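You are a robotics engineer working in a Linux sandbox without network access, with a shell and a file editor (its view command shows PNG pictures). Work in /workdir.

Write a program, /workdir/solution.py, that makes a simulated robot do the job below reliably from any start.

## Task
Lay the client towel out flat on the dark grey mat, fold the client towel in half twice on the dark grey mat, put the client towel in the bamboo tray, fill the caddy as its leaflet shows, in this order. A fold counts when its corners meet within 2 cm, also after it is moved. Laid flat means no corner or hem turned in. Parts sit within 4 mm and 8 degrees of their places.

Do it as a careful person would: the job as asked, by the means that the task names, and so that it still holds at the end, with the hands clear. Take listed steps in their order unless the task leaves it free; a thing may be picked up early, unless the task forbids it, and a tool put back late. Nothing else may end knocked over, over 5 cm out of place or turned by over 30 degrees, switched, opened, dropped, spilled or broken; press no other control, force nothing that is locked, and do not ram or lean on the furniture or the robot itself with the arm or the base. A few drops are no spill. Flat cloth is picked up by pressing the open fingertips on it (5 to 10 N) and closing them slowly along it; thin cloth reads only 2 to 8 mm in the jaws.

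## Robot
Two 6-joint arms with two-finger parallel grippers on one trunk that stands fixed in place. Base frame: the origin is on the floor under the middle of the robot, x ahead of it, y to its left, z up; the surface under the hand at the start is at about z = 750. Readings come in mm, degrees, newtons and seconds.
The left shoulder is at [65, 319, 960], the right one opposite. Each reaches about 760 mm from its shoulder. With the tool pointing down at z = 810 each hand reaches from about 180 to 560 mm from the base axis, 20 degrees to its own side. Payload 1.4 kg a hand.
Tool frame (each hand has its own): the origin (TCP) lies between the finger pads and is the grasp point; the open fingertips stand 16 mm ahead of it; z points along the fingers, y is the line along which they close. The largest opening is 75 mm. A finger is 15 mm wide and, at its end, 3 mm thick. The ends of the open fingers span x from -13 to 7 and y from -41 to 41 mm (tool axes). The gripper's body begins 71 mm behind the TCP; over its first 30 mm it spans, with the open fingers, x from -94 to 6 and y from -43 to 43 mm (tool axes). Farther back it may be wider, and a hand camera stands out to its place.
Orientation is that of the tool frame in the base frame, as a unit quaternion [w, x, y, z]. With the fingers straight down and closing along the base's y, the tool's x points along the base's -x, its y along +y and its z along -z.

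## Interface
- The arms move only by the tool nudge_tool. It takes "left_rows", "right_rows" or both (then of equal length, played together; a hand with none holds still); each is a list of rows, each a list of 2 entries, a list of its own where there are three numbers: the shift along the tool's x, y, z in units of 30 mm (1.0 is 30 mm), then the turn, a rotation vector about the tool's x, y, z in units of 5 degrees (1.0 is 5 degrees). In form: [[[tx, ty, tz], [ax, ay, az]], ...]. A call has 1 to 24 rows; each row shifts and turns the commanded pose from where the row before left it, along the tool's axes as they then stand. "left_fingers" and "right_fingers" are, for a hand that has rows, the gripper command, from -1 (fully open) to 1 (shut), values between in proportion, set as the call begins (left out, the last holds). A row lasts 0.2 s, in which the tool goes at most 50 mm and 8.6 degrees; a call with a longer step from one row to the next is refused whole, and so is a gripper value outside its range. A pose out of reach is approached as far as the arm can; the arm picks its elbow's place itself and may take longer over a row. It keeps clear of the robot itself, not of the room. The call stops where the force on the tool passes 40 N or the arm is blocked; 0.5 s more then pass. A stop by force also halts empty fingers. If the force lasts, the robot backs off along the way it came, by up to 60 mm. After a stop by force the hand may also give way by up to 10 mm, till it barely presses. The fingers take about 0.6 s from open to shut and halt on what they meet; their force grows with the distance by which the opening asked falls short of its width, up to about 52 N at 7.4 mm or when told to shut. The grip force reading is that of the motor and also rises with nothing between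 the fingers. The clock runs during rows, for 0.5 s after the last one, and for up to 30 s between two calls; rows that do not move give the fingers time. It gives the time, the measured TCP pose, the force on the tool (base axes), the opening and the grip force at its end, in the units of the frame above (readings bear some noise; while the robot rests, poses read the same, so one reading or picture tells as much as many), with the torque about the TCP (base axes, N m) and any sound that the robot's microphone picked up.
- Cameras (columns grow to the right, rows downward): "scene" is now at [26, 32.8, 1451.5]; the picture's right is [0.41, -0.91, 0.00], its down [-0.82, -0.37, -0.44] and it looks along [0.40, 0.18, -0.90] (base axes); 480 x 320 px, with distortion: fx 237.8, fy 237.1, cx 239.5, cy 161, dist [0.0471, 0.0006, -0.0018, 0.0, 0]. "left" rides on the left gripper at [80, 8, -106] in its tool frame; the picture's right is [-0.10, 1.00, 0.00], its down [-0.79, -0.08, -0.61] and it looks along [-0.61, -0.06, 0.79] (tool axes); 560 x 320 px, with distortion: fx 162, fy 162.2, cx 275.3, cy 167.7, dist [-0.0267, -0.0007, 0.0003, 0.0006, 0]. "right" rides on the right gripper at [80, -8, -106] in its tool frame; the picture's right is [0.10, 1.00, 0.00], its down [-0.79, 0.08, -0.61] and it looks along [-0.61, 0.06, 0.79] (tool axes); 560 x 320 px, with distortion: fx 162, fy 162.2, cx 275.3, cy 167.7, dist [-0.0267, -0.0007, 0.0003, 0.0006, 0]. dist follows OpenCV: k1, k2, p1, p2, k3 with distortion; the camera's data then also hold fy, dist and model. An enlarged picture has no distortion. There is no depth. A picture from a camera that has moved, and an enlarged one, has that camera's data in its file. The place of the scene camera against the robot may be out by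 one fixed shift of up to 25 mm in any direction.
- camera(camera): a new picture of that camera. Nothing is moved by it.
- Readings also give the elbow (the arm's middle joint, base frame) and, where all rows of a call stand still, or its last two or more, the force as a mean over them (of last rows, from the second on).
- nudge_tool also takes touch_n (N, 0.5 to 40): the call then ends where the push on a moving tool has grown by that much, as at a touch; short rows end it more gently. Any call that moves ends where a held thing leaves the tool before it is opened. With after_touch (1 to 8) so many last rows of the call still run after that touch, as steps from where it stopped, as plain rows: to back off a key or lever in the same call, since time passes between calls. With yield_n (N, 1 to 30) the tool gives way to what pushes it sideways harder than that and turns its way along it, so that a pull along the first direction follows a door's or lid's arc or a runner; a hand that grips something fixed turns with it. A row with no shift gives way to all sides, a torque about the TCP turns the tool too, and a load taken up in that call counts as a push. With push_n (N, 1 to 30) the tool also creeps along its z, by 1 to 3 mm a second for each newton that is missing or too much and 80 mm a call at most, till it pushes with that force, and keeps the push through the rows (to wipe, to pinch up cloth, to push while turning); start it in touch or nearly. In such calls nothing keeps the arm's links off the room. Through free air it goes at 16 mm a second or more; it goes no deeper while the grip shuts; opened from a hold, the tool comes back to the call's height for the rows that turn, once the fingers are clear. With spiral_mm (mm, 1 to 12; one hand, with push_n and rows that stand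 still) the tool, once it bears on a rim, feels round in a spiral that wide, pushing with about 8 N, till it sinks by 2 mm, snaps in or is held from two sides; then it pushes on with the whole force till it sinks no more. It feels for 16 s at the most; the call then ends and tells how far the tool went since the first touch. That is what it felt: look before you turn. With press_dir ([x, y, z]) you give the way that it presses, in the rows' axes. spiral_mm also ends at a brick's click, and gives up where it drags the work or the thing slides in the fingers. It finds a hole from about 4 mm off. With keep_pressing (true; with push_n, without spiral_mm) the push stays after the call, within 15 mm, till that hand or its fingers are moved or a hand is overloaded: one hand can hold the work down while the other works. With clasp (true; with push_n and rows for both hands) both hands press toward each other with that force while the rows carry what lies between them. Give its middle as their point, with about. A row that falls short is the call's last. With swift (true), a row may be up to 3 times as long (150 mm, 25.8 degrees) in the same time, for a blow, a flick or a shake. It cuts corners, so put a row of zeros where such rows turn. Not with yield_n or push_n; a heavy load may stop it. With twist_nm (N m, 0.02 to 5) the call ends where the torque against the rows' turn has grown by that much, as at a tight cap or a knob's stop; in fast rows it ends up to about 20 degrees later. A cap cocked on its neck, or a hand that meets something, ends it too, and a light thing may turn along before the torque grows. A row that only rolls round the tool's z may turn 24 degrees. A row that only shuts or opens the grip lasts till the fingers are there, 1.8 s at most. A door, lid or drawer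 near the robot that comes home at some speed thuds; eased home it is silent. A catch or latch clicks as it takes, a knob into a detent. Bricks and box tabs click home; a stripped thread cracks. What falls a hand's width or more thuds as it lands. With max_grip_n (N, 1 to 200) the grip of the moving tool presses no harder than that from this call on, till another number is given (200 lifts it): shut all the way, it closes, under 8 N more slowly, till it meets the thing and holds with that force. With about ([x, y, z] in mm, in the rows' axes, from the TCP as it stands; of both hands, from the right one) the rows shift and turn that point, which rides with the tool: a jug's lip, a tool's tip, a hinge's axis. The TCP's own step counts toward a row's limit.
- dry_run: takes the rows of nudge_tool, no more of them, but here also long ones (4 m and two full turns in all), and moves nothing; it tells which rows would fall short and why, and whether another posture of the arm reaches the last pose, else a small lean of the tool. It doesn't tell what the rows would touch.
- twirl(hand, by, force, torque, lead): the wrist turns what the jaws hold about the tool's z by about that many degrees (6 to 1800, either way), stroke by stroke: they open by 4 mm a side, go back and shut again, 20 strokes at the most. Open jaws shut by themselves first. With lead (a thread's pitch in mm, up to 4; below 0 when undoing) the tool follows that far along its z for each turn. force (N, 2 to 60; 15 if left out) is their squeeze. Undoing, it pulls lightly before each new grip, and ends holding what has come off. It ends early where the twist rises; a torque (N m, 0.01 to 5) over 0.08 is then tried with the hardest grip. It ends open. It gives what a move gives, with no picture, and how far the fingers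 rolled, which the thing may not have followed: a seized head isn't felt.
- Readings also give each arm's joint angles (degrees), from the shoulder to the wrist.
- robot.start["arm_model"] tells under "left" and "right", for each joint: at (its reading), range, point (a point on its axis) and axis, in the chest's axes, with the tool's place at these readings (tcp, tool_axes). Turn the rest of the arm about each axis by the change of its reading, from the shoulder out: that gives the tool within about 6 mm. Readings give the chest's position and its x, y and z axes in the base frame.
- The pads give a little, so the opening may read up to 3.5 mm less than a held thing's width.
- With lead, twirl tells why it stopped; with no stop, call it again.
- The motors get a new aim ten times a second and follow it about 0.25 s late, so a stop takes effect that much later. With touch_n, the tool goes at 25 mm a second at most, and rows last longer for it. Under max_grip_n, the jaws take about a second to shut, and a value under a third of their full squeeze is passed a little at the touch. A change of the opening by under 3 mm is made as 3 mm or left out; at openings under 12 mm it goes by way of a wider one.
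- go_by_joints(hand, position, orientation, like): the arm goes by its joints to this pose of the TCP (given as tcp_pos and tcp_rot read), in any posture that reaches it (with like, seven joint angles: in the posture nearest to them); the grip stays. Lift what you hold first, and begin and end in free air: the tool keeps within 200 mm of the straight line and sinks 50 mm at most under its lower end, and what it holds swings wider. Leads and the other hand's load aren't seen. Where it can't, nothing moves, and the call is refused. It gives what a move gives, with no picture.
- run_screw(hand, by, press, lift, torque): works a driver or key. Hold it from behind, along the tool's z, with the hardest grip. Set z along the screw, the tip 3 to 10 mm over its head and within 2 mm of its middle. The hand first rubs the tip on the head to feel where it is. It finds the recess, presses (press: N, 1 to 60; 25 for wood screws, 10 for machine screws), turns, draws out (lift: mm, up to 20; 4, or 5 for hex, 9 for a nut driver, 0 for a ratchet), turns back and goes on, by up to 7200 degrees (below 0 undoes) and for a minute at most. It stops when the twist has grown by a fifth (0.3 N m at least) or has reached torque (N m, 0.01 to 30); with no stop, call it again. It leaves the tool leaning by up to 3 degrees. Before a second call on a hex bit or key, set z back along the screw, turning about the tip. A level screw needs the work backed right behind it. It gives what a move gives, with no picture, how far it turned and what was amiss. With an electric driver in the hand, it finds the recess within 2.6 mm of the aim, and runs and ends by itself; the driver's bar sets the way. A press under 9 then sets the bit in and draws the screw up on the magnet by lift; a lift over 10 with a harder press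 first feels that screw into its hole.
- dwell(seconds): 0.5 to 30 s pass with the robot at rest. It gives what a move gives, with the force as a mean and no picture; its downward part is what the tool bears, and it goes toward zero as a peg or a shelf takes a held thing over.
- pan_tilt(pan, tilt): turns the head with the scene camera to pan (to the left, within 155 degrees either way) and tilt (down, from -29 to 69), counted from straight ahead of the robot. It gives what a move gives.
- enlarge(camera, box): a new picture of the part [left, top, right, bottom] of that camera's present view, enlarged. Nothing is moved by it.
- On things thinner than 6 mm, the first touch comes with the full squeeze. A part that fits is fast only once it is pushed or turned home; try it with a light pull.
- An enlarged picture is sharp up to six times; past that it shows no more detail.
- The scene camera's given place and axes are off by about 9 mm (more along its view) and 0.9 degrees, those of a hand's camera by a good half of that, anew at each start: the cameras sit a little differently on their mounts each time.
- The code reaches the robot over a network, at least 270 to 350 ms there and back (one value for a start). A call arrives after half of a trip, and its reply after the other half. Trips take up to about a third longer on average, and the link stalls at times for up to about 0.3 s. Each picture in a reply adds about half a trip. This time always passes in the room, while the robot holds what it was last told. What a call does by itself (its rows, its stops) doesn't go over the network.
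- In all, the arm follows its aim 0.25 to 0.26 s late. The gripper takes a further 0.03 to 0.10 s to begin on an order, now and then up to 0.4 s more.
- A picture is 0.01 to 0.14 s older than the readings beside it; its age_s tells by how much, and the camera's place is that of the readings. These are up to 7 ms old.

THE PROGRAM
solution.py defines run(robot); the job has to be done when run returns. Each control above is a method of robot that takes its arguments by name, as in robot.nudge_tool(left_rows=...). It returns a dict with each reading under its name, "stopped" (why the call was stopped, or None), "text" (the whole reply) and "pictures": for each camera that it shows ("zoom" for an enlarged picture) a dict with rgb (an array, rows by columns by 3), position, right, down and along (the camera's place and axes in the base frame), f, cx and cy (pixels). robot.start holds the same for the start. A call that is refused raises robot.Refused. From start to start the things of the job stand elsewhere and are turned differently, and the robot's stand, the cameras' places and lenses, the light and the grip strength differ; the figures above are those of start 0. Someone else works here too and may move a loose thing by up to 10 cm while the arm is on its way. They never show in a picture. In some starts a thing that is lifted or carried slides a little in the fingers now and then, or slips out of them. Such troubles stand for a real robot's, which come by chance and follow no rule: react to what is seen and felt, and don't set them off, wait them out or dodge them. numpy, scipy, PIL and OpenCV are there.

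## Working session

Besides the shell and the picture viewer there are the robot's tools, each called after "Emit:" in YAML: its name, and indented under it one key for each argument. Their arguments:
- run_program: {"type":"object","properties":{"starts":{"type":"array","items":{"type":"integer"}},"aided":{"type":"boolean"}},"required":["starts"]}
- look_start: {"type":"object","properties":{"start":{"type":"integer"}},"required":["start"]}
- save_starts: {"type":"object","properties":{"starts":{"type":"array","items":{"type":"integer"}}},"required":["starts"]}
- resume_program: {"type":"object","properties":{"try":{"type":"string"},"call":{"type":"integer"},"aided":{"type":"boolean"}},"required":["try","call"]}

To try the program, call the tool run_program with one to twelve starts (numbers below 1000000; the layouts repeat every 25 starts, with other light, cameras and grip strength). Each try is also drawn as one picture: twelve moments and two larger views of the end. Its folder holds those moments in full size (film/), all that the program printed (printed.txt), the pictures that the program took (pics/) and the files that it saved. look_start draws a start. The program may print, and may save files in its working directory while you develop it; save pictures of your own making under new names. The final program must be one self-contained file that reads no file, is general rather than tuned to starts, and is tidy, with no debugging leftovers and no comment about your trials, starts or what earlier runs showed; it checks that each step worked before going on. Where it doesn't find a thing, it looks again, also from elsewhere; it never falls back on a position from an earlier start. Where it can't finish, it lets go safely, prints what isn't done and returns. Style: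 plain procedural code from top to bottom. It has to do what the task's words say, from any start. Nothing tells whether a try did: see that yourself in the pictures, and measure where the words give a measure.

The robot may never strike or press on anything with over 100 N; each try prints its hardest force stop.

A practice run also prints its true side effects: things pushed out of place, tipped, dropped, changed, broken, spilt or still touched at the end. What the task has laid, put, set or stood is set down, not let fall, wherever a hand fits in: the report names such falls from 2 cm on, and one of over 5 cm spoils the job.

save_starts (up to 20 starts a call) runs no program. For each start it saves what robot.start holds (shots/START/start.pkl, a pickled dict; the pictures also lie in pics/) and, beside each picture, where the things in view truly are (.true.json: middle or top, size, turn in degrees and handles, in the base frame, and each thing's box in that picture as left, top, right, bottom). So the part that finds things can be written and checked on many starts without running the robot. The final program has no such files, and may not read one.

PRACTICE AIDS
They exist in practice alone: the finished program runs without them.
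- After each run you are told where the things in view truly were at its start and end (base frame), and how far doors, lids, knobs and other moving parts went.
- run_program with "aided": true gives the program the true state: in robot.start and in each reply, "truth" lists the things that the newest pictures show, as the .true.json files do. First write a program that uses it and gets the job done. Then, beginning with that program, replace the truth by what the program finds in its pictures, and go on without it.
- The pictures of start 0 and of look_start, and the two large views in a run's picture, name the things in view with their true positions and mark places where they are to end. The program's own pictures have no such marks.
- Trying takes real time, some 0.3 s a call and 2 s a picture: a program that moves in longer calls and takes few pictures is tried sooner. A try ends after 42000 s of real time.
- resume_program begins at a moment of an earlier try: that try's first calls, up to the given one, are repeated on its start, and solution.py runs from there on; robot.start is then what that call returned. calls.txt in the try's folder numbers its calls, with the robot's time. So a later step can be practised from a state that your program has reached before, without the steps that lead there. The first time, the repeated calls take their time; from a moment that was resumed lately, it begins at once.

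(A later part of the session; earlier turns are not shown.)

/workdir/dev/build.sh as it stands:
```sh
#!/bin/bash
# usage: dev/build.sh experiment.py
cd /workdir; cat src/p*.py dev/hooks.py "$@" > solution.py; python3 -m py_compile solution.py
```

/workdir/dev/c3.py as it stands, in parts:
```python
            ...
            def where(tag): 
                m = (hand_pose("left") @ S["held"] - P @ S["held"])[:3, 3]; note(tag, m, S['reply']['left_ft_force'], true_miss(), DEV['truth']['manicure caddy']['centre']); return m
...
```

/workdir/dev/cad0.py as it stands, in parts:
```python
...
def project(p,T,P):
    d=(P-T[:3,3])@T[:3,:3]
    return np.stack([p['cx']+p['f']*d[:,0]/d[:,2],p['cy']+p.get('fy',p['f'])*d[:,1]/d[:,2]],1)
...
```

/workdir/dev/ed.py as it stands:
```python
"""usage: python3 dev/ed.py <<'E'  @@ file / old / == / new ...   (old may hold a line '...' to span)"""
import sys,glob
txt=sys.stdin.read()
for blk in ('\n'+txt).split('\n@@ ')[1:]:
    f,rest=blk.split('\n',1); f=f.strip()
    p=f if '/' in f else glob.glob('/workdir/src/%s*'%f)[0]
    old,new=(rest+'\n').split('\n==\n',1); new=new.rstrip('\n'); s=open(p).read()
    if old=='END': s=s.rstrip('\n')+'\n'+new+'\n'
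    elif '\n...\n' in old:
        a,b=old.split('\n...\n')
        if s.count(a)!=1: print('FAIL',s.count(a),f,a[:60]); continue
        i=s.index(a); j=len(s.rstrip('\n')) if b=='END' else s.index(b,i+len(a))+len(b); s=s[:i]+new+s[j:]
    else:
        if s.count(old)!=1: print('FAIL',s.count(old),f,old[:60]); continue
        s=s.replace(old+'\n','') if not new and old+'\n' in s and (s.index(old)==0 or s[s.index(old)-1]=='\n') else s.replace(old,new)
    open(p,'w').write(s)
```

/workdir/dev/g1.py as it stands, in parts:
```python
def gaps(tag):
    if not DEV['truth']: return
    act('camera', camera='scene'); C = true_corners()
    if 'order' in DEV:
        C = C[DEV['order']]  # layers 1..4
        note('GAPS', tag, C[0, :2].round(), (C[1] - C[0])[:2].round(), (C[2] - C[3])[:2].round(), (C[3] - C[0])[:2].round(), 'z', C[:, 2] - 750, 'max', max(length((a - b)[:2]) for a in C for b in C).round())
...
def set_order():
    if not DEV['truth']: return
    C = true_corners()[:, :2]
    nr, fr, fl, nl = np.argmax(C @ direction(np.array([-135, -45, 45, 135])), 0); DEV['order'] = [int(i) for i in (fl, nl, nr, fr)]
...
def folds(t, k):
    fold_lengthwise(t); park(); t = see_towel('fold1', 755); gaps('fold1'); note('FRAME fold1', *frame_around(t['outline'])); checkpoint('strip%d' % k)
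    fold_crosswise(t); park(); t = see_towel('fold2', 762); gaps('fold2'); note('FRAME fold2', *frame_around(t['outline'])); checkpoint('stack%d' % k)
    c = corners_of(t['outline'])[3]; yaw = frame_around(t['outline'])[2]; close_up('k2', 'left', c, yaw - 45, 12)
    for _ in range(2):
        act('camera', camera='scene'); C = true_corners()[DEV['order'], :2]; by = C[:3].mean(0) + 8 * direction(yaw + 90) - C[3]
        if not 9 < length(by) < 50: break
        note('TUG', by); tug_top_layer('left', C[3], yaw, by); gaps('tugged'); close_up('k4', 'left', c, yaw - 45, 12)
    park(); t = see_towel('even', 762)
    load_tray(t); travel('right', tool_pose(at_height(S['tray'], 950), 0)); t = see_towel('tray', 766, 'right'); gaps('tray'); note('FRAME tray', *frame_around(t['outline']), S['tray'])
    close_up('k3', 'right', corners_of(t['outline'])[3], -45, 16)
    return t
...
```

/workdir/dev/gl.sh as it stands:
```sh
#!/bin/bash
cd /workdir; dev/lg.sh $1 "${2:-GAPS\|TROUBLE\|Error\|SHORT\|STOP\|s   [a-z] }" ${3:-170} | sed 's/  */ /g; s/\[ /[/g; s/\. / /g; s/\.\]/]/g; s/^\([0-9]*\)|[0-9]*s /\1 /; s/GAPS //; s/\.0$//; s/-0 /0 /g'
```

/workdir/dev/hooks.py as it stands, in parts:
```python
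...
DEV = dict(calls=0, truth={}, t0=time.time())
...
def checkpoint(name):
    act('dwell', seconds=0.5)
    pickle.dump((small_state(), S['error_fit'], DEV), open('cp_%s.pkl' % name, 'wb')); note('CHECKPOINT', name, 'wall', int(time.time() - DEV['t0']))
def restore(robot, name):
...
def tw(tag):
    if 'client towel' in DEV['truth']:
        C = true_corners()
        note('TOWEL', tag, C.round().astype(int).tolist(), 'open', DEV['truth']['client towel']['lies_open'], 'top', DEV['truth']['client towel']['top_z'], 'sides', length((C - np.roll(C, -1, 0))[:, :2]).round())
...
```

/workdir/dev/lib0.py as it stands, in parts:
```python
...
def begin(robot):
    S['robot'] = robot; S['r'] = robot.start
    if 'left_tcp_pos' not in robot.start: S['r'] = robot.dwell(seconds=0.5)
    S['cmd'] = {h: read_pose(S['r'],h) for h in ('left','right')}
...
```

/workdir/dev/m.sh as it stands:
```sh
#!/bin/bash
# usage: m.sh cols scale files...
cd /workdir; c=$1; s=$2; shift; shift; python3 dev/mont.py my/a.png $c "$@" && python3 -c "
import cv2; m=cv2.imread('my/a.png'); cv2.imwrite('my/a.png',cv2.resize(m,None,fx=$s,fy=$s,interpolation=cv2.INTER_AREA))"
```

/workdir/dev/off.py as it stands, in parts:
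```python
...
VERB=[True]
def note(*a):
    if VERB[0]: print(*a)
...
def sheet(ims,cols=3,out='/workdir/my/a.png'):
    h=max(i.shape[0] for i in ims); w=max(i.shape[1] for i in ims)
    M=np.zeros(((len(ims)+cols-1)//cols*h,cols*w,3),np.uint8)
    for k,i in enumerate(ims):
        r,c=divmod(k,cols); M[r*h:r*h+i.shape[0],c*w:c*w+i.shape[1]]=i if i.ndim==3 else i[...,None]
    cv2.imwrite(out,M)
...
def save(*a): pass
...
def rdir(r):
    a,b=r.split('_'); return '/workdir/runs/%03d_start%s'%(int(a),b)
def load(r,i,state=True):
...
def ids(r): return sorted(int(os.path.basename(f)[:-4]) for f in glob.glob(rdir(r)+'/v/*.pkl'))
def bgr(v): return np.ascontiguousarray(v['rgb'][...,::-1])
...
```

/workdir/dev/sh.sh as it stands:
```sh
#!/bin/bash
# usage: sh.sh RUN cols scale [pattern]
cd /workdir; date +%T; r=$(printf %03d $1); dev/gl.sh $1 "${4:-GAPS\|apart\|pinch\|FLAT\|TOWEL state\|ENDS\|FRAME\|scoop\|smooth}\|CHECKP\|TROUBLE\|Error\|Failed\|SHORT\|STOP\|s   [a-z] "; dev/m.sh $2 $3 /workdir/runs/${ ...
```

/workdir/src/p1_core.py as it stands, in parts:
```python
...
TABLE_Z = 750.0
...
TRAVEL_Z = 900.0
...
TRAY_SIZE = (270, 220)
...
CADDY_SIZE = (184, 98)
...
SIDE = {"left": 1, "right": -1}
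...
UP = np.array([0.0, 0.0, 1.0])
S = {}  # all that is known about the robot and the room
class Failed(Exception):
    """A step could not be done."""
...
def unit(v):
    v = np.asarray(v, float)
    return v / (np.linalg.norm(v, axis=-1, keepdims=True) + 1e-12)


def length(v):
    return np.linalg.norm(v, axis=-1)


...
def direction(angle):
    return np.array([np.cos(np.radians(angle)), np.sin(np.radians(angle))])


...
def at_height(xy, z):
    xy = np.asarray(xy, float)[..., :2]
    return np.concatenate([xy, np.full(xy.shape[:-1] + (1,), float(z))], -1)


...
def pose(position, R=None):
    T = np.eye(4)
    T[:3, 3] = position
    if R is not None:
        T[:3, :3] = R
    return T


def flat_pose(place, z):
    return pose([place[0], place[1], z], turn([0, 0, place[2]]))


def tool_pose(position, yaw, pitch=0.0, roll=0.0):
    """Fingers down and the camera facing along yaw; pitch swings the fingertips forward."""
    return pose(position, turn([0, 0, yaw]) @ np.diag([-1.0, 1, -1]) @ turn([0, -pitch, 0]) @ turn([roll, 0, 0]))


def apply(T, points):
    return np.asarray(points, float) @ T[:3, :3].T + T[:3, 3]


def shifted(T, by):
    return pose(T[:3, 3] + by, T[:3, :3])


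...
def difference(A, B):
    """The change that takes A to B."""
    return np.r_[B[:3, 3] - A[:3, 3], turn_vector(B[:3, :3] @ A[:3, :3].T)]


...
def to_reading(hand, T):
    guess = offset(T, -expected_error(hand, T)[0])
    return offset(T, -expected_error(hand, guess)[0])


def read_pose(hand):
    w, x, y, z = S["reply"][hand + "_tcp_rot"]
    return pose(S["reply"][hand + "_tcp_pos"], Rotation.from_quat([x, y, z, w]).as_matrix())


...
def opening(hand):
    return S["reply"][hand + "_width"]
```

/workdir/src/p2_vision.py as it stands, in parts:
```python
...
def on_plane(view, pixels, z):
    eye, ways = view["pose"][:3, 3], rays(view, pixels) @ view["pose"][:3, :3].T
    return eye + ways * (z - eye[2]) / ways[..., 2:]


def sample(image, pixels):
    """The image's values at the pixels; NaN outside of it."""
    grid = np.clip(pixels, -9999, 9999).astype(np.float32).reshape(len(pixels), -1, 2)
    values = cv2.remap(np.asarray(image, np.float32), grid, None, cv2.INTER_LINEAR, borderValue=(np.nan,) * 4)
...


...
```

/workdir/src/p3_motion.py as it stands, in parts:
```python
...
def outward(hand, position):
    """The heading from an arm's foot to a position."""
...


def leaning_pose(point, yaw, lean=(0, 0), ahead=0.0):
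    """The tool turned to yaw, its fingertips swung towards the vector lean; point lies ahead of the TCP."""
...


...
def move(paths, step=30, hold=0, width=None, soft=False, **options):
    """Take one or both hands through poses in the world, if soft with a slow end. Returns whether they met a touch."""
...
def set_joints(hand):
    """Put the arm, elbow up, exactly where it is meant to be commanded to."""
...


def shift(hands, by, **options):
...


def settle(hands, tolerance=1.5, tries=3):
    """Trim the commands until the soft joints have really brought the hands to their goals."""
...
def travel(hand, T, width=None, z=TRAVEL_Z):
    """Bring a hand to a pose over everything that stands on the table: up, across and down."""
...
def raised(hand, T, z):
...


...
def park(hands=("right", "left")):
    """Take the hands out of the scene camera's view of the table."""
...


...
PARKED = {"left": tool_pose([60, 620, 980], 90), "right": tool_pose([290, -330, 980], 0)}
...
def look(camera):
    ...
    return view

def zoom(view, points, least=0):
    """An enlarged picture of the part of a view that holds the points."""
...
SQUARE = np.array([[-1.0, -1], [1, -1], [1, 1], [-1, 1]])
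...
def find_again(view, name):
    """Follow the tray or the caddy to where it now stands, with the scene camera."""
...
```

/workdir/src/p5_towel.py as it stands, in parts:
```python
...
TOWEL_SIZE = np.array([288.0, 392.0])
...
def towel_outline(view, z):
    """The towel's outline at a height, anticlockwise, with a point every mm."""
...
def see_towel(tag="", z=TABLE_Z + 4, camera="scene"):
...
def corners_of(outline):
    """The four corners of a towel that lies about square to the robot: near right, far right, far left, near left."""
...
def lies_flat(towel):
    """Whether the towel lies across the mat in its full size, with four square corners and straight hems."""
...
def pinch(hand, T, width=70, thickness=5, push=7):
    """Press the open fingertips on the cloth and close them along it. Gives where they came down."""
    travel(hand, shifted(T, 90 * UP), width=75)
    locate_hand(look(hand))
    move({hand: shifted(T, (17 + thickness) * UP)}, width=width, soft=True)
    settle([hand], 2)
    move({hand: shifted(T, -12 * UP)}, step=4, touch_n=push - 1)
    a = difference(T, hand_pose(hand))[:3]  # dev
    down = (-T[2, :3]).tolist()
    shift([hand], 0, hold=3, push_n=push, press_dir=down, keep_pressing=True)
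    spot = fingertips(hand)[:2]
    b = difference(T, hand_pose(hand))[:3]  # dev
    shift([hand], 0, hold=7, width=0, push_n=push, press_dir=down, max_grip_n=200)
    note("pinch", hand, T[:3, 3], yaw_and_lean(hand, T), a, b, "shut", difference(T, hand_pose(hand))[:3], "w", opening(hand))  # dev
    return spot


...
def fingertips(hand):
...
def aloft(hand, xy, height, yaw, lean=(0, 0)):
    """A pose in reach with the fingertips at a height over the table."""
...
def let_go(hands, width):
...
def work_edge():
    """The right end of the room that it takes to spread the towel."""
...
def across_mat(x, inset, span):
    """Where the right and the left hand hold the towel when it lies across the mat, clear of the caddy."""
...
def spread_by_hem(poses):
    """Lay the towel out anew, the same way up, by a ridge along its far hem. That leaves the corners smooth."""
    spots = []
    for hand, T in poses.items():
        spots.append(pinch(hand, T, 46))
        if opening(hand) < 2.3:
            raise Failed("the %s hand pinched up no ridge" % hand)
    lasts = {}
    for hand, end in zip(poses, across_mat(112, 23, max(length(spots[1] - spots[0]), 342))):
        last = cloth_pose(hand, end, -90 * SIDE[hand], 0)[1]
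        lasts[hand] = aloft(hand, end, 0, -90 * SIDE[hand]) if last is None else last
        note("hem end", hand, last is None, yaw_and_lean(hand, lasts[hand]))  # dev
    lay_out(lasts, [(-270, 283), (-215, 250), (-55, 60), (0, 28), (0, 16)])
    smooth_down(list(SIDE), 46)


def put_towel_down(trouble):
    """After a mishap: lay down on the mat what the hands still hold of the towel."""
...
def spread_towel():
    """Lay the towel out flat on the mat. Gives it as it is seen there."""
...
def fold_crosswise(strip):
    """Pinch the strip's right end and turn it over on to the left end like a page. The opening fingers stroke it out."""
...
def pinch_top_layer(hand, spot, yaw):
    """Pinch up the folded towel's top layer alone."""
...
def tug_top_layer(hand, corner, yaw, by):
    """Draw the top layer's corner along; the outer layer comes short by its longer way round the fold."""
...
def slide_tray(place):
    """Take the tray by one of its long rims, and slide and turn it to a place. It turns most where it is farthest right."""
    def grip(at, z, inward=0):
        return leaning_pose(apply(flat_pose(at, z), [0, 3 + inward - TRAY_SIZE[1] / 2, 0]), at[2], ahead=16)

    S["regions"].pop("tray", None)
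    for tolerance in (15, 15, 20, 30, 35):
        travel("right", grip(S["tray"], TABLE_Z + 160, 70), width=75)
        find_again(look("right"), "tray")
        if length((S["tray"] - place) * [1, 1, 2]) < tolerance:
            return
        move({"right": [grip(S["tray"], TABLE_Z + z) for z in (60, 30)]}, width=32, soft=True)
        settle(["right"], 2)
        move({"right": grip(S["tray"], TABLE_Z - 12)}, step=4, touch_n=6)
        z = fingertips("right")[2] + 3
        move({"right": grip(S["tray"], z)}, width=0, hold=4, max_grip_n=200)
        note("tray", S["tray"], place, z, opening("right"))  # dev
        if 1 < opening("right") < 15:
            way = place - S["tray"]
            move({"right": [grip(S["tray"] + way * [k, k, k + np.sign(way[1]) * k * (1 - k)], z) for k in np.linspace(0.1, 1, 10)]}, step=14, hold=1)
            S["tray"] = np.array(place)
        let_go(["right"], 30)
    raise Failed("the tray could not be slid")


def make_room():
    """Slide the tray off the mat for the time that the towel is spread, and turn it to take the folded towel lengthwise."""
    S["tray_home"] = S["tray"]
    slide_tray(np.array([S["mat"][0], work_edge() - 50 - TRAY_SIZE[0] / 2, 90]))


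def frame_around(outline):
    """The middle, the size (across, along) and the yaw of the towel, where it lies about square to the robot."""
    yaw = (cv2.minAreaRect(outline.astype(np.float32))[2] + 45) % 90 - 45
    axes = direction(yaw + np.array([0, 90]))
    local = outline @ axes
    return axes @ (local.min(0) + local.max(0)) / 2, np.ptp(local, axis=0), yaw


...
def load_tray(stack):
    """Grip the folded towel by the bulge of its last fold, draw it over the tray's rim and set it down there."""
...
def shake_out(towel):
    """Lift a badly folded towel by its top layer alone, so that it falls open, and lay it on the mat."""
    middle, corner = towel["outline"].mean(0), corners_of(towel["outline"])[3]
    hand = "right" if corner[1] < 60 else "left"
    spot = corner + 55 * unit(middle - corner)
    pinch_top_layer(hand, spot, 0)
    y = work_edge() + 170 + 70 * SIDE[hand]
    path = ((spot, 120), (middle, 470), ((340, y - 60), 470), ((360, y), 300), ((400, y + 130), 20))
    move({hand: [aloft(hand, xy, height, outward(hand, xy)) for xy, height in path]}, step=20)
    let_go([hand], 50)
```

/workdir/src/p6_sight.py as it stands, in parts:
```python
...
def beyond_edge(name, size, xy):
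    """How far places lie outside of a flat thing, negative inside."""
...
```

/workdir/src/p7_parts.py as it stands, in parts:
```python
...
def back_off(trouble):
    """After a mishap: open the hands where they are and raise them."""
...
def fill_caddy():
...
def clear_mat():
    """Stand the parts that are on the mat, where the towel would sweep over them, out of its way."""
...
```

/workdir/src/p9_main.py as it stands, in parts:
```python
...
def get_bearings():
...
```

```bash
cd /workdir && python3 dev/ed.py <<'E'
@@ p1
from itertools import chain, combinations
==
from contextlib import suppress
from itertools import chain, combinations
@@ p1
from scipy.ndimage import gaussian_filter1d, maximum_filter1d, minimum_filter1d
==
from scipy.ndimage import gaussian_filter, gaussian_filter1d, maximum_filter1d, minimum_filter1d
@@ p4
              ("caddy", flat_pose(S["caddy"], CADDY_Z - 16), [CADDY_SIZE[0] / 2, CADDY_SIZE[1] / 2, 16])]
...
        solids.append(("tray", flat_pose(S["tray"], TABLE_Z + 10) @ pose(middle), [*np.where(side, 3, np.divide(TRAY_SIZE, 2)), 10]))
==
              ("caddy", flat_pose(S["caddy"], CADDY_Z - 16), [CADDY_SIZE[0] / 2, CADDY_SIZE[1] / 2, 16]),
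              ("tray", flat_pose(S["tray"], TABLE_Z), [TRAY_SIZE[0] / 2, TRAY_SIZE[1] / 2, 25])]
@@ p3
        if length(difference(S["goal"][hand], PARKED[hand])) > 5:
            travel(hand, PARKED[hand])
==
        try:
            if length(difference(S["goal"][hand], PARKED[hand])) > 5:
                travel(hand, PARKED[hand])
        except Failed:
            if read_pose(hand)[2, 3] < TRAVEL_Z - 20:
                raise
            S["aim"][hand], S["goal"][hand] = to_reading(hand, PARKED[hand]), PARKED[hand]
            set_joints(hand)
@@ p5
               for extra in range(-freedom, freedom + 1, 10) for pitch in range(-20, 41, 5) if abs(yaw + extra - out) < 140]
==
               for extra in range(-freedom, freedom + 1, 10) for pitch in range(-20, 41, 5)
               if abs(yaw + extra - out) < 140 and abs(yaw + extra) < 130]
@@ p5
172 + 57
==
177 + 57
@@ p5
def smooth_down(hands, width):
...
    shift(hands, 50 * UP, step=15)
==
def smooth_down(width, ahead):
    """Set the pinched cloth down and stroke the fingertips lightly apart on it, going ahead meanwhile. That takes the ridges out."""
    for hand in SIDE:
        shift([hand], -25 * UP, step=4, touch_n=5)
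        press = {"push_n": 5, "press_dir": (-S["goal"][hand][2, :3]).tolist()}
        shift([hand], 0, hold=2, **press)
        for third in (1, 2, 3):
            shift([hand], [ahead / 3, 0, 0], hold=2, width=third * width / 3, **press)
    shift(list(SIDE), 50 * UP, step=15)
@@ p5
(60, 50), (20, 24), (0, 16)])
    smooth_down(list(SIDE), 70)


def spread_by_corners
==
(60, 50), (20, 24), (0, 16)])
    smooth_down(70, 0)


def spread_by_corners
@@ p5
    smooth_down(list(SIDE), 70)
==
    smooth_down(70, 0)
@@ p5
    smooth_down(list(SIDE), 46)
==
    smooth_down(46, 27)
@@ p5
    spots = []
    for hand, T in poses.items():
...
    for hand, end in zip(poses, across_mat(112, 23, max(length(spots[1] - spots[0]), 342))):
==
    spots, lasts = [pinch_ridge(hand, T) for hand, T in poses.items()], {}
    for hand, end in zip(poses, across_mat(112, 23, max(length(spots[1] - spots[0]), 342))):
@@ p5
def spread_by_hem(poses):
==
def pinch_ridge(hand, T):
    for deeper in (0, 5):
        spot = pinch(hand, shifted(T, -deeper * np.sign(T[0, 1]) * T[:3, 1]), 46)
        if opening(hand) > 2.3:
            return spot
        let_go([hand], 46)
    raise Failed("the %s hand pinched up no ridge" % hand)


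def spread_by_hem(poses):
@@ p5
        move({hand: [aloft(hand, (x, rows[hand]), z, 20) for x, z in ((400, min(height, 350)), (280, 25))] for hand in hands}, step=16)
==
        with suppress(Failed):
            move({hand: [aloft(hand, (x, rows[hand]), z, 20) for x, z in ((400, min(height, 350)), (280, 25))] for hand in hands}, step=16)
@@ p5
near + DEV.get("half", 145) * unit
==
near + TOWEL_SIZE[0] / 2 * unit
@@ p5
def fold_lengthwise(towel):
==
def frame_around(outline):
    """The middle, the size (across, along) and the yaw of the towel, where it lies about square to the robot."""
    yaw = (cv2.minAreaRect(outline.astype(np.float32))[2] + 45) % 90 - 45
    axes = direction(yaw + np.array([0, 90]))
    local = outline @ axes
    return axes @ (local.min(0) + local.max(0)) / 2, np.ptp(local, axis=0), yaw


def see_folded(times):
    """The towel on the mat, once it is seen to have the size that so many folds leave."""
    park()
    towel = see_towel("fold%d" % times, TABLE_Z + 6 * times)
    note("FRAME", times, *frame_around(towel["outline"]), towel["share"]); gaps("fold%d" % times); checkpoint("fold%d" % times)  # dev
    if any(abs(frame_around(towel["outline"])[1] - TOWEL_SIZE / [2, times] - 15) > 30) or towel["share"] * times < 0.45:
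        raise Failed("the fold came out crooked")
    return towel


def fold_lengthwise(towel):
@@ p5
((135, 95), (95, 58), (80, 30))
==
((139, 95), (99, 58), (84, 30))
@@ p5
def slide_tray(place):
...
        find_again(look("right"), "tray")
==
def top_corner(view, corner, yaw, z):
    """The top layer's corner: the innermost place from which two thin edges run, across and along the folded towel."""
    across, along = np.arange(-20, 75, 0.5), np.arange(-20, 150, 0.5)
    ground = corner + np.stack(np.meshgrid(across, along, indexing="ij"), -1) @ direction(yaw - np.array([0, 90])).T
    red, green, _ = np.moveaxis(np.log(sample(view["image"], project(view, at_height(ground, z))) + 0.03), -1, 0)
    slopes = np.nan_to_num(np.stack(np.gradient(np.dstack([2 * (red - green), green]), axis=(0, 1)), -1))
    slopes = gaussian_filter(slopes, (0.7, 0.7, 0, 0)) - gaussian_filter(slopes, (2.5, 2.5, 0, 0))
    shares = np.zeros((2, *red.shape))
    for share, side in zip(shares, (0, 90)):
        for angle in side + np.arange(-28, 29, 4):
            ray = np.zeros((97, 97))
            ray[tuple(np.round(48 + np.arange(2, 46) * direction(angle)[:, None]).astype(int))] = 1
            edge = np.clip((length(slopes @ direction(angle + 90)) - length(slopes @ direction(angle))) / 0.014, 0, 1)
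            np.maximum(share, cv2.filter2D(edge, -1, ray / ray.sum(), borderType=cv2.BORDER_CONSTANT), out=share)
    found = shares.min(0) > 0.65
    if not found.any():
        raise Failed("the folded towel shows no corner")
    best = np.argmax((across[:, None] + along + 40 * shares.sum(0))[found])
    note("   wedge", shares[:, found][:, best] * 100, shares.min(0)[across[:, None] + along > (across[:, None] + along)[found][best] + 15].max(initial=0))  # dev
    return ground[found][best] + 3 * direction(yaw + 135)


def see_corners(hand, near, yaw, z):
    """Look closely at the free corners of the towel folded at the height z: the top one, and the two outermost points below."""
    travel(hand, aloft(hand, near + 55 * direction(yaw + 70), z - TABLE_Z + 140, yaw), width=75, z=z + 150)
    view = look(hand)
    outline = towel_outline(view, z + 10)
    corner = outline[np.argmax(outline @ direction(yaw + 135))]
    view = zoom(view, at_height(corner + (SQUARE * [47, 85] + [27, 65]) @ direction(yaw - np.array([0, 90])).T, z + 18))
    outline = towel_outline(view, z + 10)
    outline = outline[length(outline - corner) < 45]
    corners = np.r_[[top_corner(view, corner, yaw, z + 23)], outline[np.argmax(outline @ direction(yaw + np.array([110, 160])), 0)]]
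    note("CORNERS", hand, view["id"], corners[0], corners[1] - corners[0], corners[2] - corners[0], "gap", length(corners[:, None] - corners).max()); gaps(hand); save("k", view, np.c_[corners, z + np.array([23, 10, 10])])  # dev
    return corners


def even_corners(hand, stack, z, wish):
    """Tug at the top layer until the four corners are no farther apart than wished, or as near as they come."""
    corners, yaw = corners_of(stack["outline"]), frame_around(stack["outline"])[2]
    for tugs in range(5):
        corners = see_corners(hand, corners[-1], yaw, z)
        gap, by = length(corners[:, None] - corners).max(), corners[1:].mean(0) + 3 * direction(yaw) - corners[0]
        if gap < wish + tugs or not 5 < length(by) < 60 or tugs == 4:
            break
        try:
            tug_top_layer(hand, corners[0], yaw, by)
        except Failed as trouble:
            back_off(trouble)
    if gap > CORNER_GAP:
        raise Failed("the towel's corners are %d mm apart" % gap)


def rim_grip(tray, z, inward=0):
    return leaning_pose(apply(flat_pose(tray, z), [0, 3 + inward - TRAY_SIZE[1] / 2, 0]), tray[2], ahead=16)


def sight_tray():
    travel("right", rim_grip(S["tray"], TABLE_Z + 160, 70), width=75)
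    find_again(look("right"), "tray")


def slide_tray(place):
    """Take the tray by one of its long rims, and slide and turn it to a place. It turns most where it is farthest right."""
    S["regions"].pop("tray", None)
    for tolerance in (15, 15, 20, 30, 35):
        sight_tray()
@@ p5
        move({"right": [grip(S["tray"], TABLE_Z + z) for z in (60, 30)]}, width=32, soft=True)
...
        move({"right": grip(S["tray"], z)}, width=0, hold=4, max_grip_n=200)
==
        move({"right": [rim_grip(S["tray"], TABLE_Z + z) for z in (60, 30)]}, width=32, soft=True)
        settle(["right"], 2)
        move({"right": rim_grip(S["tray"], TABLE_Z - 12)}, step=4, touch_n=6)
        z = fingertips("right")[2] + 3
        move({"right": rim_grip(S["tray"], z)}, width=0, hold=4, max_grip_n=200)
@@ p5
            move({"right": [grip(S["tray"] + way * [k, k, k + np.sign(way[1]) * k * (1 - k)], z) for k in np.linspace(0.1, 1, 10)]}, step=14, hold=1)
==
            places = [S["tray"] + way * [k, k, k + np.sign(way[1]) * k * (1 - k)] for k in np.linspace(0.1, 1, 10)]
            move({"right": [rim_grip(tray, z) for tray in places]}, step=14, hold=1)
@@ p5
    S["tray_home"] = S["tray"]
    slide_tray(np.array([S["mat"][0], work_edge() - 50 - TRAY_SIZE[0] / 2, 90]))
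...
    return axes @ (local.min(0) + local.max(0)) / 2, np.ptp(local, axis=0), yaw
==
    slide_tray(np.array([S["mat"][0], work_edge() - 50 - TRAY_SIZE[0] / 2, 90]))
@@ p5
    end = S["tray"][:2] - [aside, 87]
==
    end = S["tray"][:2] - [aside + 15, 81]
@@ p5
def shake_out(towel):
...
    let_go([hand], 50)
==
def see_loaded():
    """The folded towel, once it is seen to lie inside the tray."""
    travel("right", tool_pose(at_height(S["tray"], 950), 0), width=75)
    stack = see_towel("tray", TABLE_Z + 16, "right")
    note("FRAME tray", *frame_around(stack["outline"]), S["tray"], beyond_edge("tray", TRAY_SIZE, stack["outline"]).max()); checkpoint("tray")  # dev
    if beyond_edge("tray", TRAY_SIZE, stack["outline"]).max() > 12:
        raise Failed("the towel does not lie inside the tray")
    return stack


def shake_out():
    """Lift a badly folded towel by its top layer alone, so that it falls open, and lay it on the mat."""
    park()
    travel("right", tool_pose([200, -600, 980], -60))
    towel = see_towel("bad", TABLE_Z + 10)
    if towel["share"] > 0.7:
        return
    middle, corner = towel["outline"].mean(0), corners_of(towel["outline"])[3]
    hand = "right" if corner[1] < 60 else "left"
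    spot = corner + 60 * unit(middle - corner)
    pinch_top_layer(hand, spot, 0)
    y = work_edge() + 170 + 70 * SIDE[hand]
    path = ((spot, 120), (middle, 470), ((340, y - 60), 470), ((360, y), 300), ((400, y + 130), 20))
    move({hand: [aloft(hand, xy, height, outward(hand, xy)) for xy, height in path]}, step=20)
    let_go([hand], 50)


def fold_towel_into_tray():
    for attempt in range(5):
        try:
            if attempt:
                shake_out()
            make_room()
            fold_lengthwise(spread_towel())
            fold_crosswise(see_folded(1))
            even_corners("left", see_folded(2), TABLE_Z, 13)
            make_room()
            load_tray(see_folded(2))
            even_corners("right", see_loaded(), TRAY_FLOOR_Z, 11)
            return
        except Failed as trouble:
            put_towel_down(trouble)
    raise Failed("the towel is not folded in the tray")
@@ p5
        if lies_flat(towel):
            return towel
==
        if lies_flat(towel):
            set_order(); tw("FLAT"); checkpoint("flat")  # dev
            return towel
@@ p5
    angle = (cv2.minAreaRect(outline.astype(np.float32))[2] + 45) % 90 - 45
    return outline[np.argmax(outline @ direction(angle + np.array([-135, -45, 45, 135])), 0)]
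==
    return outline[np.argmax(outline @ direction(frame_around(outline)[2] + np.array([-135, -45, 45, 135])), 0)]
@@ p5
FLAP = 29.0  # how far from an edge a ridge is pinched up
==
FLAP = 29.0  # how far from an edge a ridge is pinched up
CORNER_GAP = 18.0  # how far apart the corners of a good fold may be seen
@@ p1
CADDY_Z = 782.0
==
TRAY_FLOOR_Z = 754.0
CADDY_Z = 782.0
@@ p7
            shift([hand], 0, hold=2, width=min(75, opening(hand) + 16))
            move({hand: raised(hand, S["goal"][hand], TRAVEL_Z)}, step=15)
==
            with suppress(Failed):
                shift([hand], 0, hold=2, width=min(75, opening(hand) + 16))
            with suppress(Failed):
                move({hand: raised(hand, S["goal"][hand], TRAVEL_Z)}, step=15)
@@ p9
END
==


def run(robot):
    begin(robot)
    undone = ["the towel is not folded in the tray", "the caddy is not filled"]
    try:
        get_bearings()
        clear_mat()
        checkpoint("clear")  # dev
        sight_tray()
        tray_home = S["tray"]
        try:
            fold_towel_into_tray()
            undone.pop(0)
        finally:
            slide_tray(tray_home)
        gaps("home"); checkpoint("home")  # dev
        fill_caddy()
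        print("The job is done.")
        gaps("end"); note("DONE")  # dev
    except Failed as trouble:
        back_off(trouble)
        print("Giving up:", " and ".join(undone) + ".")
    with suppress(Failed):
        park()
E
grep -n "def beyond_edge" -A6 src/p6_sight.py; sed -n '/^def find_parts/,$p' src/p6_sight.py
```

```text
39:def beyond_edge(name, size, xy):
40-    """How far places lie outside of a flat thing, negative inside."""
41-    return (abs(apply(np.linalg.inv(flat_pose(S[name], 0)), at_height(xy, 0))[..., :2]) - np.divide(size, 2)).max(-1)
42-
43-
44-def ground_under(xy):
45-    if beyond_edge("caddy", CADDY_SIZE, xy) < 0:
def find_parts():
    """Find the caddy and all its parts with the scene camera; doubtful matches get a closer look."""
    park()
    view, y = look("scene"), S["mat"][1]
    find_again(view, "caddy")
    S["board"] = search_flat(view, "board", range(-60, 61, 2), 3, 6)[0]
    close = zoom(view, [box_around("caddy", 10) + z * UP for z in (0, 70)])
    S["parts"] = {name: hole_pose(name) for name in PARTS if sits_in_hole(close, name)}
    S["placed"] = set(S["parts"])
    if len(S["placed"]) == len(PARTS):
        return
    areas = [grid((x, y + left), (x + 225, y + left + 250), 3) for x in (170, 385) for left in (-130, 110, 350)]
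    tiles = [zoom(view, [at_height(places, z) for z in (TABLE_Z - 30, TABLE_Z + 110)]) for places in areas]
    for name in [name for name in reversed(PARTS) if name not in S["placed"]]:
        matches = [(score, T) for tile, places in zip(tiles, areas) for score, T in search_part(tile, name, places)
                   if clearance(part_points(name, T), obstacles(["towel", "board"])) > -5]
        matches.sort(key=lambda match: -match[0])
        matches = [match for match in matches[:6] if match[0] > (0.7 if name == "base coat" else 0.85) * matches[0][0]]
        note("   rough", name, [(round(s, 2), T[:2, 3].round()) for s, T in matches])  # dev
        if any(length(T[:3, 3] - matches[0][1][:3, 3]) > 5 for _, T in matches):
            matches = [fit_part(zoom(view, part_points(name, T)), name, T) for _, T in matches]
            note("   close", [round(s, 2) for s, T in matches])  # dev
        score, T = best_of(matches)
        if score > 0.33:
            S["parts"][name] = T
            tp("found", name, T, score)  # dev


def sight_part(name, T):
    """Look for a part near the pose T with the left hand's camera."""
    view = look("left")
    locate_hand(view)
    view = zoom(view, part_points(name, T, 22))
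    middle = apply(T, UP * height_of(name) / 2)[:2]
    score, T = best_of([fit_part(view, name, T)] + search_part(view, name, grid(middle - 24, middle + 25, 3)))
    tp("sighted", name, T, score); save_part("sight", view, name, T)  # dev
    return T if score > (0.48 if name == "base coat" else 0.36) else None
```

```bash
cd /workdir && python3 - <<'E'
exec(open('/workdir/dev/off.py').read())
VERB[0]=False
ims=[]
for r in ('76_25','76_34','76_36'):
    got=0
    for i in ids(r):
        d=pickle.load(open(rdir(r)+'/v/%d.pkl'%i,'rb'))['view']
        if d['camera']=='right' and not got: ims.append(bgr(d)); got=1
        if d['camera']=='scene' and i>100 and d.get('dist') is not None: ims.append(bgr(d)); break
sheet(ims,2)
E
```

```text
(no output)
```

View /workdir/my/a.png

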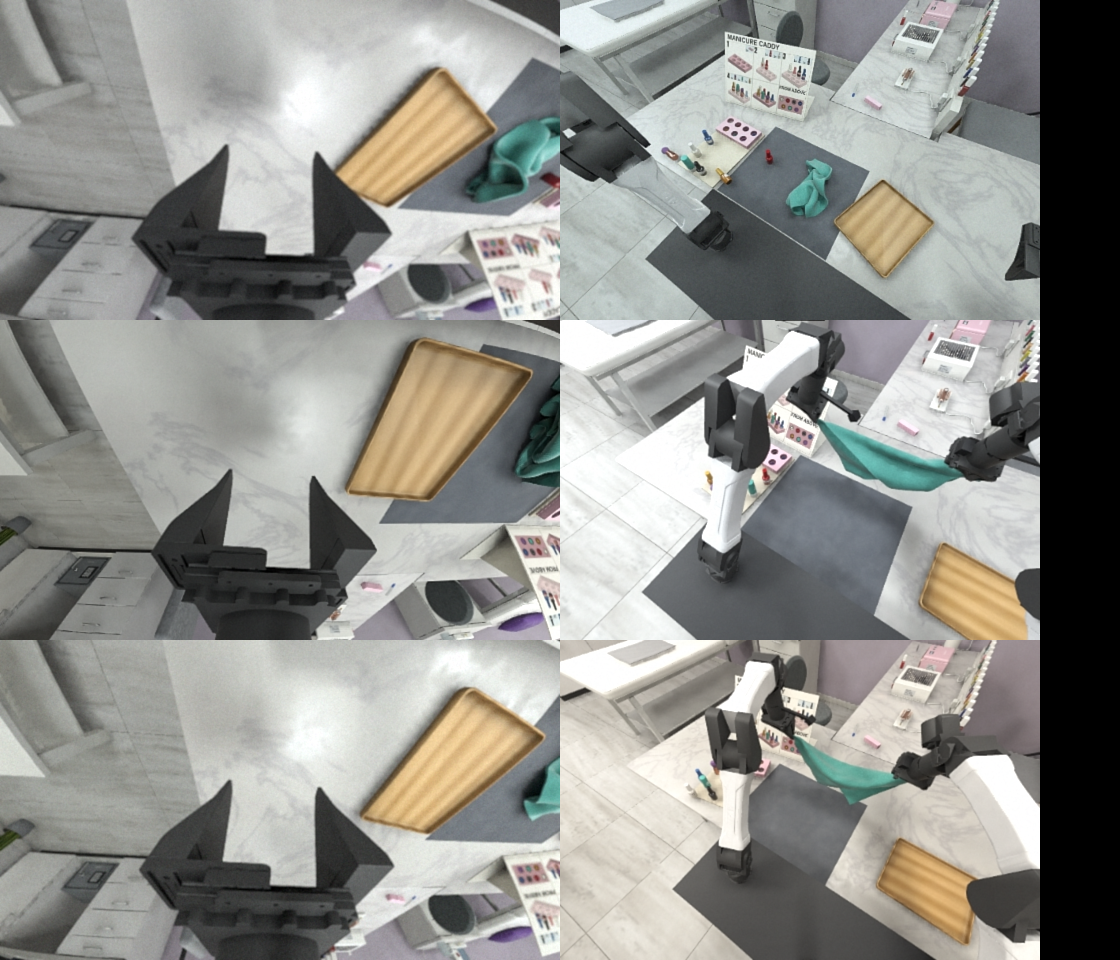

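```bash
cd /workdir && python3 dev/ed.py <<'E'
@@ p5
    park()
    travel("right", tool_pose([200, -600, 980], -60))
==
    park()
@@ p5
def slide_tray(place):
==
def slide_tray(place, tolerance):
@@ p5
    for tolerance in (15, 15, 20, 30, 35):
==
    for more in (0, 0, 5, 15, 20):
@@ p5
[1, 1, 2]) < tolerance:
==
[1, 1, 2]) < tolerance + more:
@@ p5
def make_room():
==
def make_room(tolerance):
@@ p5
TRAY_SIZE[0] / 2, 90]))
==
TRAY_SIZE[0] / 2, 90]), tolerance)
@@ p5
            make_room()
            fold_lengthwise
==
            make_room(18)
            fold_lengthwise
@@ p5
            make_room()
            load_tray
==
            make_room(35)
            load_tray
@@ p9
slide_tray(tray_home)
==
slide_tray(tray_home, 15)
E
sed -i '/^def close_up/,/^def set_order/{/^def set_order/!d}' dev/g1.py; sed -i '/^def folds/,$d' dev/g1.py
cat > dev/r.py <<'E'
def run(robot):
    restore(robot, 'swept'); DEV['stop'] = robot.start['time'] + 430
    try:
        even_corners("left", see_folded(2), TABLE_Z, 13)
        make_room(35)
        load_tray(see_folded(2))
        even_corners("right", see_loaded(), TRAY_FLOOR_Z, 11); checkpoint('loaded')
        slide_tray(S['tray_home'], 15); gaps('home'); park(); see_towel('home')
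    except Exception:
        note(traceback.format_exc()[-600:])
E
dev/build.sh dev/g1.py dev/r.py
```

```text
(no output)
```

Emit:
resume_program:
  try: "072_start5"
  call: 303
  aided: true

```text
start 5: the program ran to its end; ended at 855 s after 117 calls; force stops 0; side effects: towel tray was pushed out of place; picture: runs/078_start5/film.png
truly, at the start (base frame, mm): client towel middle [281.0, 161.0, 780.0], its own corners [[181.0, 144.0, 753.0], [311.0, 174.0, 753.0], [417.0, 168.0, 753.0], [174.0, 161.0, 792.0]], 18% lying open; dark grey mat top [380.0, 250.0, 750.0], turned -90.0 degrees; bamboo tray top [340.0, -19.0, 754.0], turned -80.0 degrees; manicure caddy middle [464.0, 684.0, 770.0], turned 7.0 degrees; base coat bottle middle [264.0, 700.0, 797.0], turned -6.0 degrees; cherry polish bottle middle [479.0, 529.0, 797.0], turned -80.0 degrees; top coat bottle middle [207.0, 574.0, 797.0], turned -41.0 degrees; nail prep bottle middle [428.0, 533.0, 797.0], turned -52.0 degrees; small oil bottle middle [353.0, 568.0, 797.0], turned -30.0 degrees; hand cream tube middle [200.0, 675.0, 800.0], turned 124.0 degrees; nail dusting brush middle [263.0, 515.0, 796.0], turned -93.0 degrees; bamboo tray middle [340.0, -19.0, 760.0], turned -80.0 degrees; caddy board middle [338.0, 603.0, 754.0], turned -94.0 degrees
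truly, at the end (base frame, mm): client towel middle [354.0, 332.0, 764.0], its own corners [[297.0, 441.0, 767.0], [290.0, 415.0, 753.0], [282.0, 417.0, 759.0], [292.0, 430.0, 767.0]], 26% lying open; dark grey mat top [380.0, 250.0, 750.0], turned -90.0 degrees; bamboo tray top [381.0, -224.0, 754.0], turned -3.0 degrees; manicure caddy middle [464.0, 684.0, 770.0], turned 7.0 degrees; base coat bottle middle [264.0, 700.0, 797.0], turned -6.0 degrees; cherry polish bottle middle [479.0, 529.0, 797.0], turned -80.0 degrees; top coat bottle middle [207.0, 574.0, 797.0], turned -41.0 degrees; nail prep bottle middle [428.0, 533.0, 797.0], turned -52.0 degrees; small oil bottle middle [353.0, 568.0, 797.0], turned -30.0 degrees; hand cream tube middle [200.0, 675.0, 800.0], turned 124.0 degrees; nail dusting brush middle [263.0, 515.0, 796.0], turned -93.0 degrees; caddy board middle [338.0, 603.0, 754.0], turned -94.0 degrees; bamboo tray middle [381.0, -224.0, 760.0], turned -3.0 degrees; caddy leaflet middle [732.0, 526.0, 883.0], turned -91.0 degrees
```

```bash
cd /workdir && dev/sh.sh 78 3 0.8 "GAPS\|CORNERS\|wedge\|pinch\|FRAME\|scoop\|tray"
```

```text
00:57:54
== runs/078_start5
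305 FRAME 2 [343 312.5] [160 205] 0.0 0.27
306 fold2 [273 401] [-8 0] [3 18] [-9 -7] z [3 9 14 20] max 18
307 CHECKPOINT fold2 wall 3
310 wedge [82.8 97.2] 0.29
310 CORNERS left 310 [265.8 357.8] [3.3 52.9] [-1.4 42.6] gap 53.04
311 left [273 401] [-8 0] [3 18] [-9 -7] z [3 9 14 20] max 18
318 pinch left [291.8 324.8 766 ] [0 0 0] [-0.8 0.3 18.7] [-1.1 0.1 17.7] shut [-1.1 0.9 16.7] w 4.3
327 wedge [100 99.6] 0.43
327 CORNERS left 327 [273.2 439.4] [4.6 -0.9] [-9 -20.7] gap 24.07
328 left [274 421] [-8 0] [-7 -7] [2 18] z [3 9 13 16] max 21
335 pinch left [299.2 406.4 766 ] [0 0 0] [0.5 -0.4 21.1] [0.4 -0.7 19.6] shut [0.1 -2 16.4] w 4.8
344 wedge [67.6 89.1] 0.38
344 CORNERS left 344 [274.3 403.7] [-3.9 26.8] [-10.1 15.3] gap 27.09
345 left [273 421] [-8 1] [-7 -1] [3 13] z [3 9 13 20] max 16
351 pinch left [300.3 370.7 766 ] [0 0 0] [-2 -0.3 19.8] [-1.9 -0.9 18.2] shut [-2.6 -1.5 16.1] w 0
362 pinch left [301.7 367 766 ] [0 0 0] [-0.7 -0.5 20.9] [-0.9 0.3 19.9] shut [-1.6 -0.6 15.4] w 0
372 pinch left [303.1 363.2 766 ] [0 0 0] [-2.1 -0.5 19.5] [-2.4 0.5 18.7] shut [-2.8 0.1 15.5] w 5
381 wedge [98.5 99.9] 0.21
381 CORNERS left 381 [277.5 452.9] [3.9 -0.4] [-12.1 -29.4] gap 33.14
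382 left [274 424] [-8 1] [-10 -20] [6 29] z [3 9 16 12] max 31
389 pinch left [303.5 419.9 766 ] [0 0 0] [0.5 0.6 18.3] [0.5 -0.1 17.2] shut [-0.3 -0.7 15.6] w 0
400 pinch left [304.9 416.1 766 ] [0 0 0] [-0.6 0.1 16.6] [-0.5 0.2 15.3] shut [1.3 -0.9 15.8] w 6.8
410 pinch left [306.2 412.3 766 ] [0 0 0] [-0.6 0.2 16.2] [-0.5 -0.2 15.2] shut [0.1 -0.3 15 ] w 5.4
419 wedge [99.6 99.6] 0.26
419 CORNERS left 419 [276.4 435.7] [3.2 -2.2] [-15.2 -26.9] gap 30.9
420 left [270 409] [-8 2] [-5 -11] [7 26] z [3 9 17 17] max 28
<run_path>.Failed: the towel's corners are 30 mm apart
```

View /workdir/my/a.png

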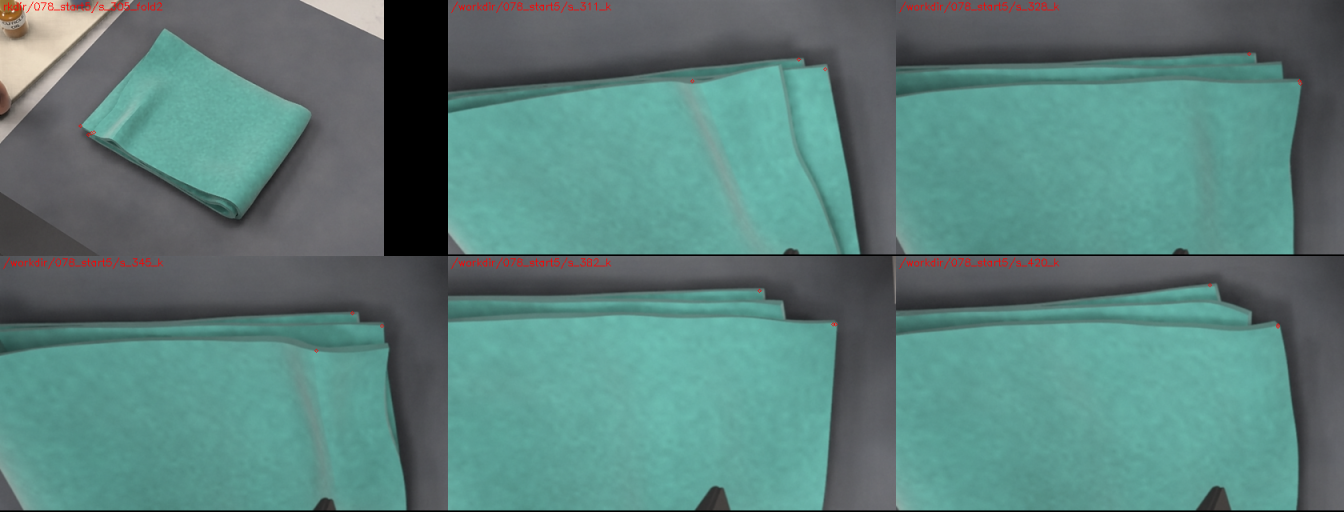

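```bash
cd /workdir && cat > dev/k3.py <<'E'
exec(open('/workdir/dev/off.py').read())
import re
VERB[0]=False
def kset2(runs):
    out=[]
    for d in sorted(sum((glob.glob('/workdir/runs/%03d_*'%r) for r in runs),[])):
        name='%d_%s'%(int(os.path.basename(d)[:3]),d.split('start')[1]); L=open(d+'/log.txt').read().split('\n')
        for l,g in zip(L,L[1:]):
            m=re.search(r'CORNERS (\w+) (\d+)',l)
            if not m: continue
            v=load(name,int(m.group(2))); a=[np.array(x.split(),float) for x in re.findall(r'\[([^\]]*)\]',g)]; e=[np.array(x.split(),float) for x in re.findall(r'\[([^\]]*)\]',l)]
            C=np.c_[[a[0],a[0]+a[1],a[0]+a[3]+a[2],a[0]+a[3]],a[4]+750]
            out.append(dict(name=name+(' k3 ' if m.group(1)=='right' else ' k2 ')+m.group(2),views=[v],c=e[0]+(e[1]+e[2])/2,C=C))
    return out
if __name__=='__main__':
  K=pickle.load(open('/workdir/my/K.pkl','rb'))[1:]+kset2([78])
  def maps(view, corner, z, SG, wr, cap):
    across, along = np.arange(-20, 75, 0.5), np.arange(-20, 90, 0.5)
    ground = corner + np.stack(np.meshgrid(across, along, indexing="ij"), -1) @ direction(0 - np.array([0, 90])).T
    red, green, _ = np.moveaxis(np.log(sample(view["image"], project(view, at_height(ground, z))) + 0.03), -1, 0)
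    slopes = np.nan_to_num(np.stack(np.gradient(np.dstack([wr * (red - green), green]), axis=(0, 1)), -1))
    slopes = gaussian_filter(slopes, (0.6, 0.6, 0, 0)) - gaussian_filter(slopes, (SG, SG, 0, 0))
    shares = np.zeros((2, *red.shape))
    for share, side in zip(shares, (0, 90)):
        for angle in side + np.arange(-28, 29, 4):
            ray = np.zeros((97, 97))
            ray[tuple(np.round(48 + np.arange(2, 46) * direction(angle)[:, None]).astype(int))] = 1
            edge = np.sqrt(np.clip((length(slopes @ direction(angle + 90)) - length(slopes @ direction(angle))), 0, cap))
            np.maximum(share, cv2.filter2D(edge, -1, ray / ray.sum(), borderType=cv2.BORDER_CONSTANT), out=share)
    return ground, shares.min(0)**2*1000
  for k in K:
    v=k['views'][0]; z=TABLE_Z+(27 if 'k3' in k['name'] else 23); t=on_plane(v,project(v,k['C'][3:]),z)[0,:2]+([0,-11] if '76_26' in k['name'] else 0)
    o=[]
    for SG,wr,cap in ((2.5,2,.05),(1.5,2,.03),(1.2,2,.025),(1.5,1,.02)):
        g,s=maps(v,k['c'],z,SG,wr,cap)
        o.append('%4.1f/%4.1f'%(s[length(g-t)<7].max(),s[(g-t)@[1,-1]>22].max()))
    if 'k4' in k['name'] or '78_' in k['name'] or float(o[0][:4])<30: print(k['name'],*o,sep='  ')
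E
python3 dev/k3.py
```

```text
76_25 k4 496  47.0/ 5.4  27.6/ 3.2  22.5/ 2.5  18.2/ 2.0
76_26 k4 478  42.0/ 5.1  25.1/ 3.4  19.6/ 2.6  17.1/ 2.0
76_27 k4 475  47.4/ 3.6  28.7/ 2.1  23.0/ 1.5  18.2/ 1.2
76_29 k4 488  50.0/ 3.6  29.7/ 1.8  23.6/ 1.2  19.1/ 1.2
76_29 k4 509  50.0/ 2.9  30.0/ 1.5  25.0/ 1.1  20.0/ 1.4
76_35 k4 445  50.0/ 3.6  30.0/ 2.2  24.5/ 1.6  19.1/ 1.8
76_35 k4 466  50.0/ 4.2  30.0/ 2.6  24.9/ 2.0  19.8/ 1.8
76_36 k4 390  50.0/ 5.2  30.0/ 2.9  25.0/ 2.1  20.0/ 1.8
76_36 k4 412  50.0/ 4.0  29.4/ 2.1  24.4/ 1.5  19.4/ 1.6
76_41 k4 381  48.7/ 2.9  28.5/ 1.4  23.9/ 1.0  19.1/ 1.1
76_41 k4 403  45.4/ 2.8  28.4/ 1.4  23.4/ 1.1  19.0/ 1.2
78_5 k2 310  49.7/16.0  30.0/ 8.4  24.9/ 5.5  19.9/ 4.3
78_5 k2 327  49.1/ 2.7  28.7/ 1.6  22.6/ 1.3  19.1/ 1.2
78_5 k2 344  48.9/ 9.3  29.6/ 5.3  23.9/ 3.6  18.8/ 3.6
78_5 k2 381  49.1/ 2.2  29.6/ 1.2  23.3/ 0.9  19.6/ 1.1
78_5 k2 419  40.6/ 2.7  24.5/ 1.5  19.0/ 1.0  16.3/ 1.2
```

```bash
cd /workdir && python3 dev/ed.py <<'E'
@@ p5
(0.7, 0.7, 0, 0)) - gaussian_filter(slopes, (2.5, 2.5, 0, 0))
==
(0.6, 0.6, 0, 0)) - gaussian_filter(slopes, (1.3, 1.3, 0, 0))
@@ p5
/ 0.014, 0, 1)
==
/ 0.025, 0, 1)
@@ p5
shares.min(0) > 0.65
==
shares.min(0) > 0.45
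@@ p5
near + 55 * direction(yaw + 70)
==
near + 40 * direction(yaw + 35)
@@ p5
            tug_top_layer(hand, corners[0], yaw, by)
==
            tug_top_layer(hand, corners[0], yaw, unit(by) * min(0.85 * length(by), 28))
E
dev/build.sh dev/g1.py dev/r.py
```

```text
(no output)
```

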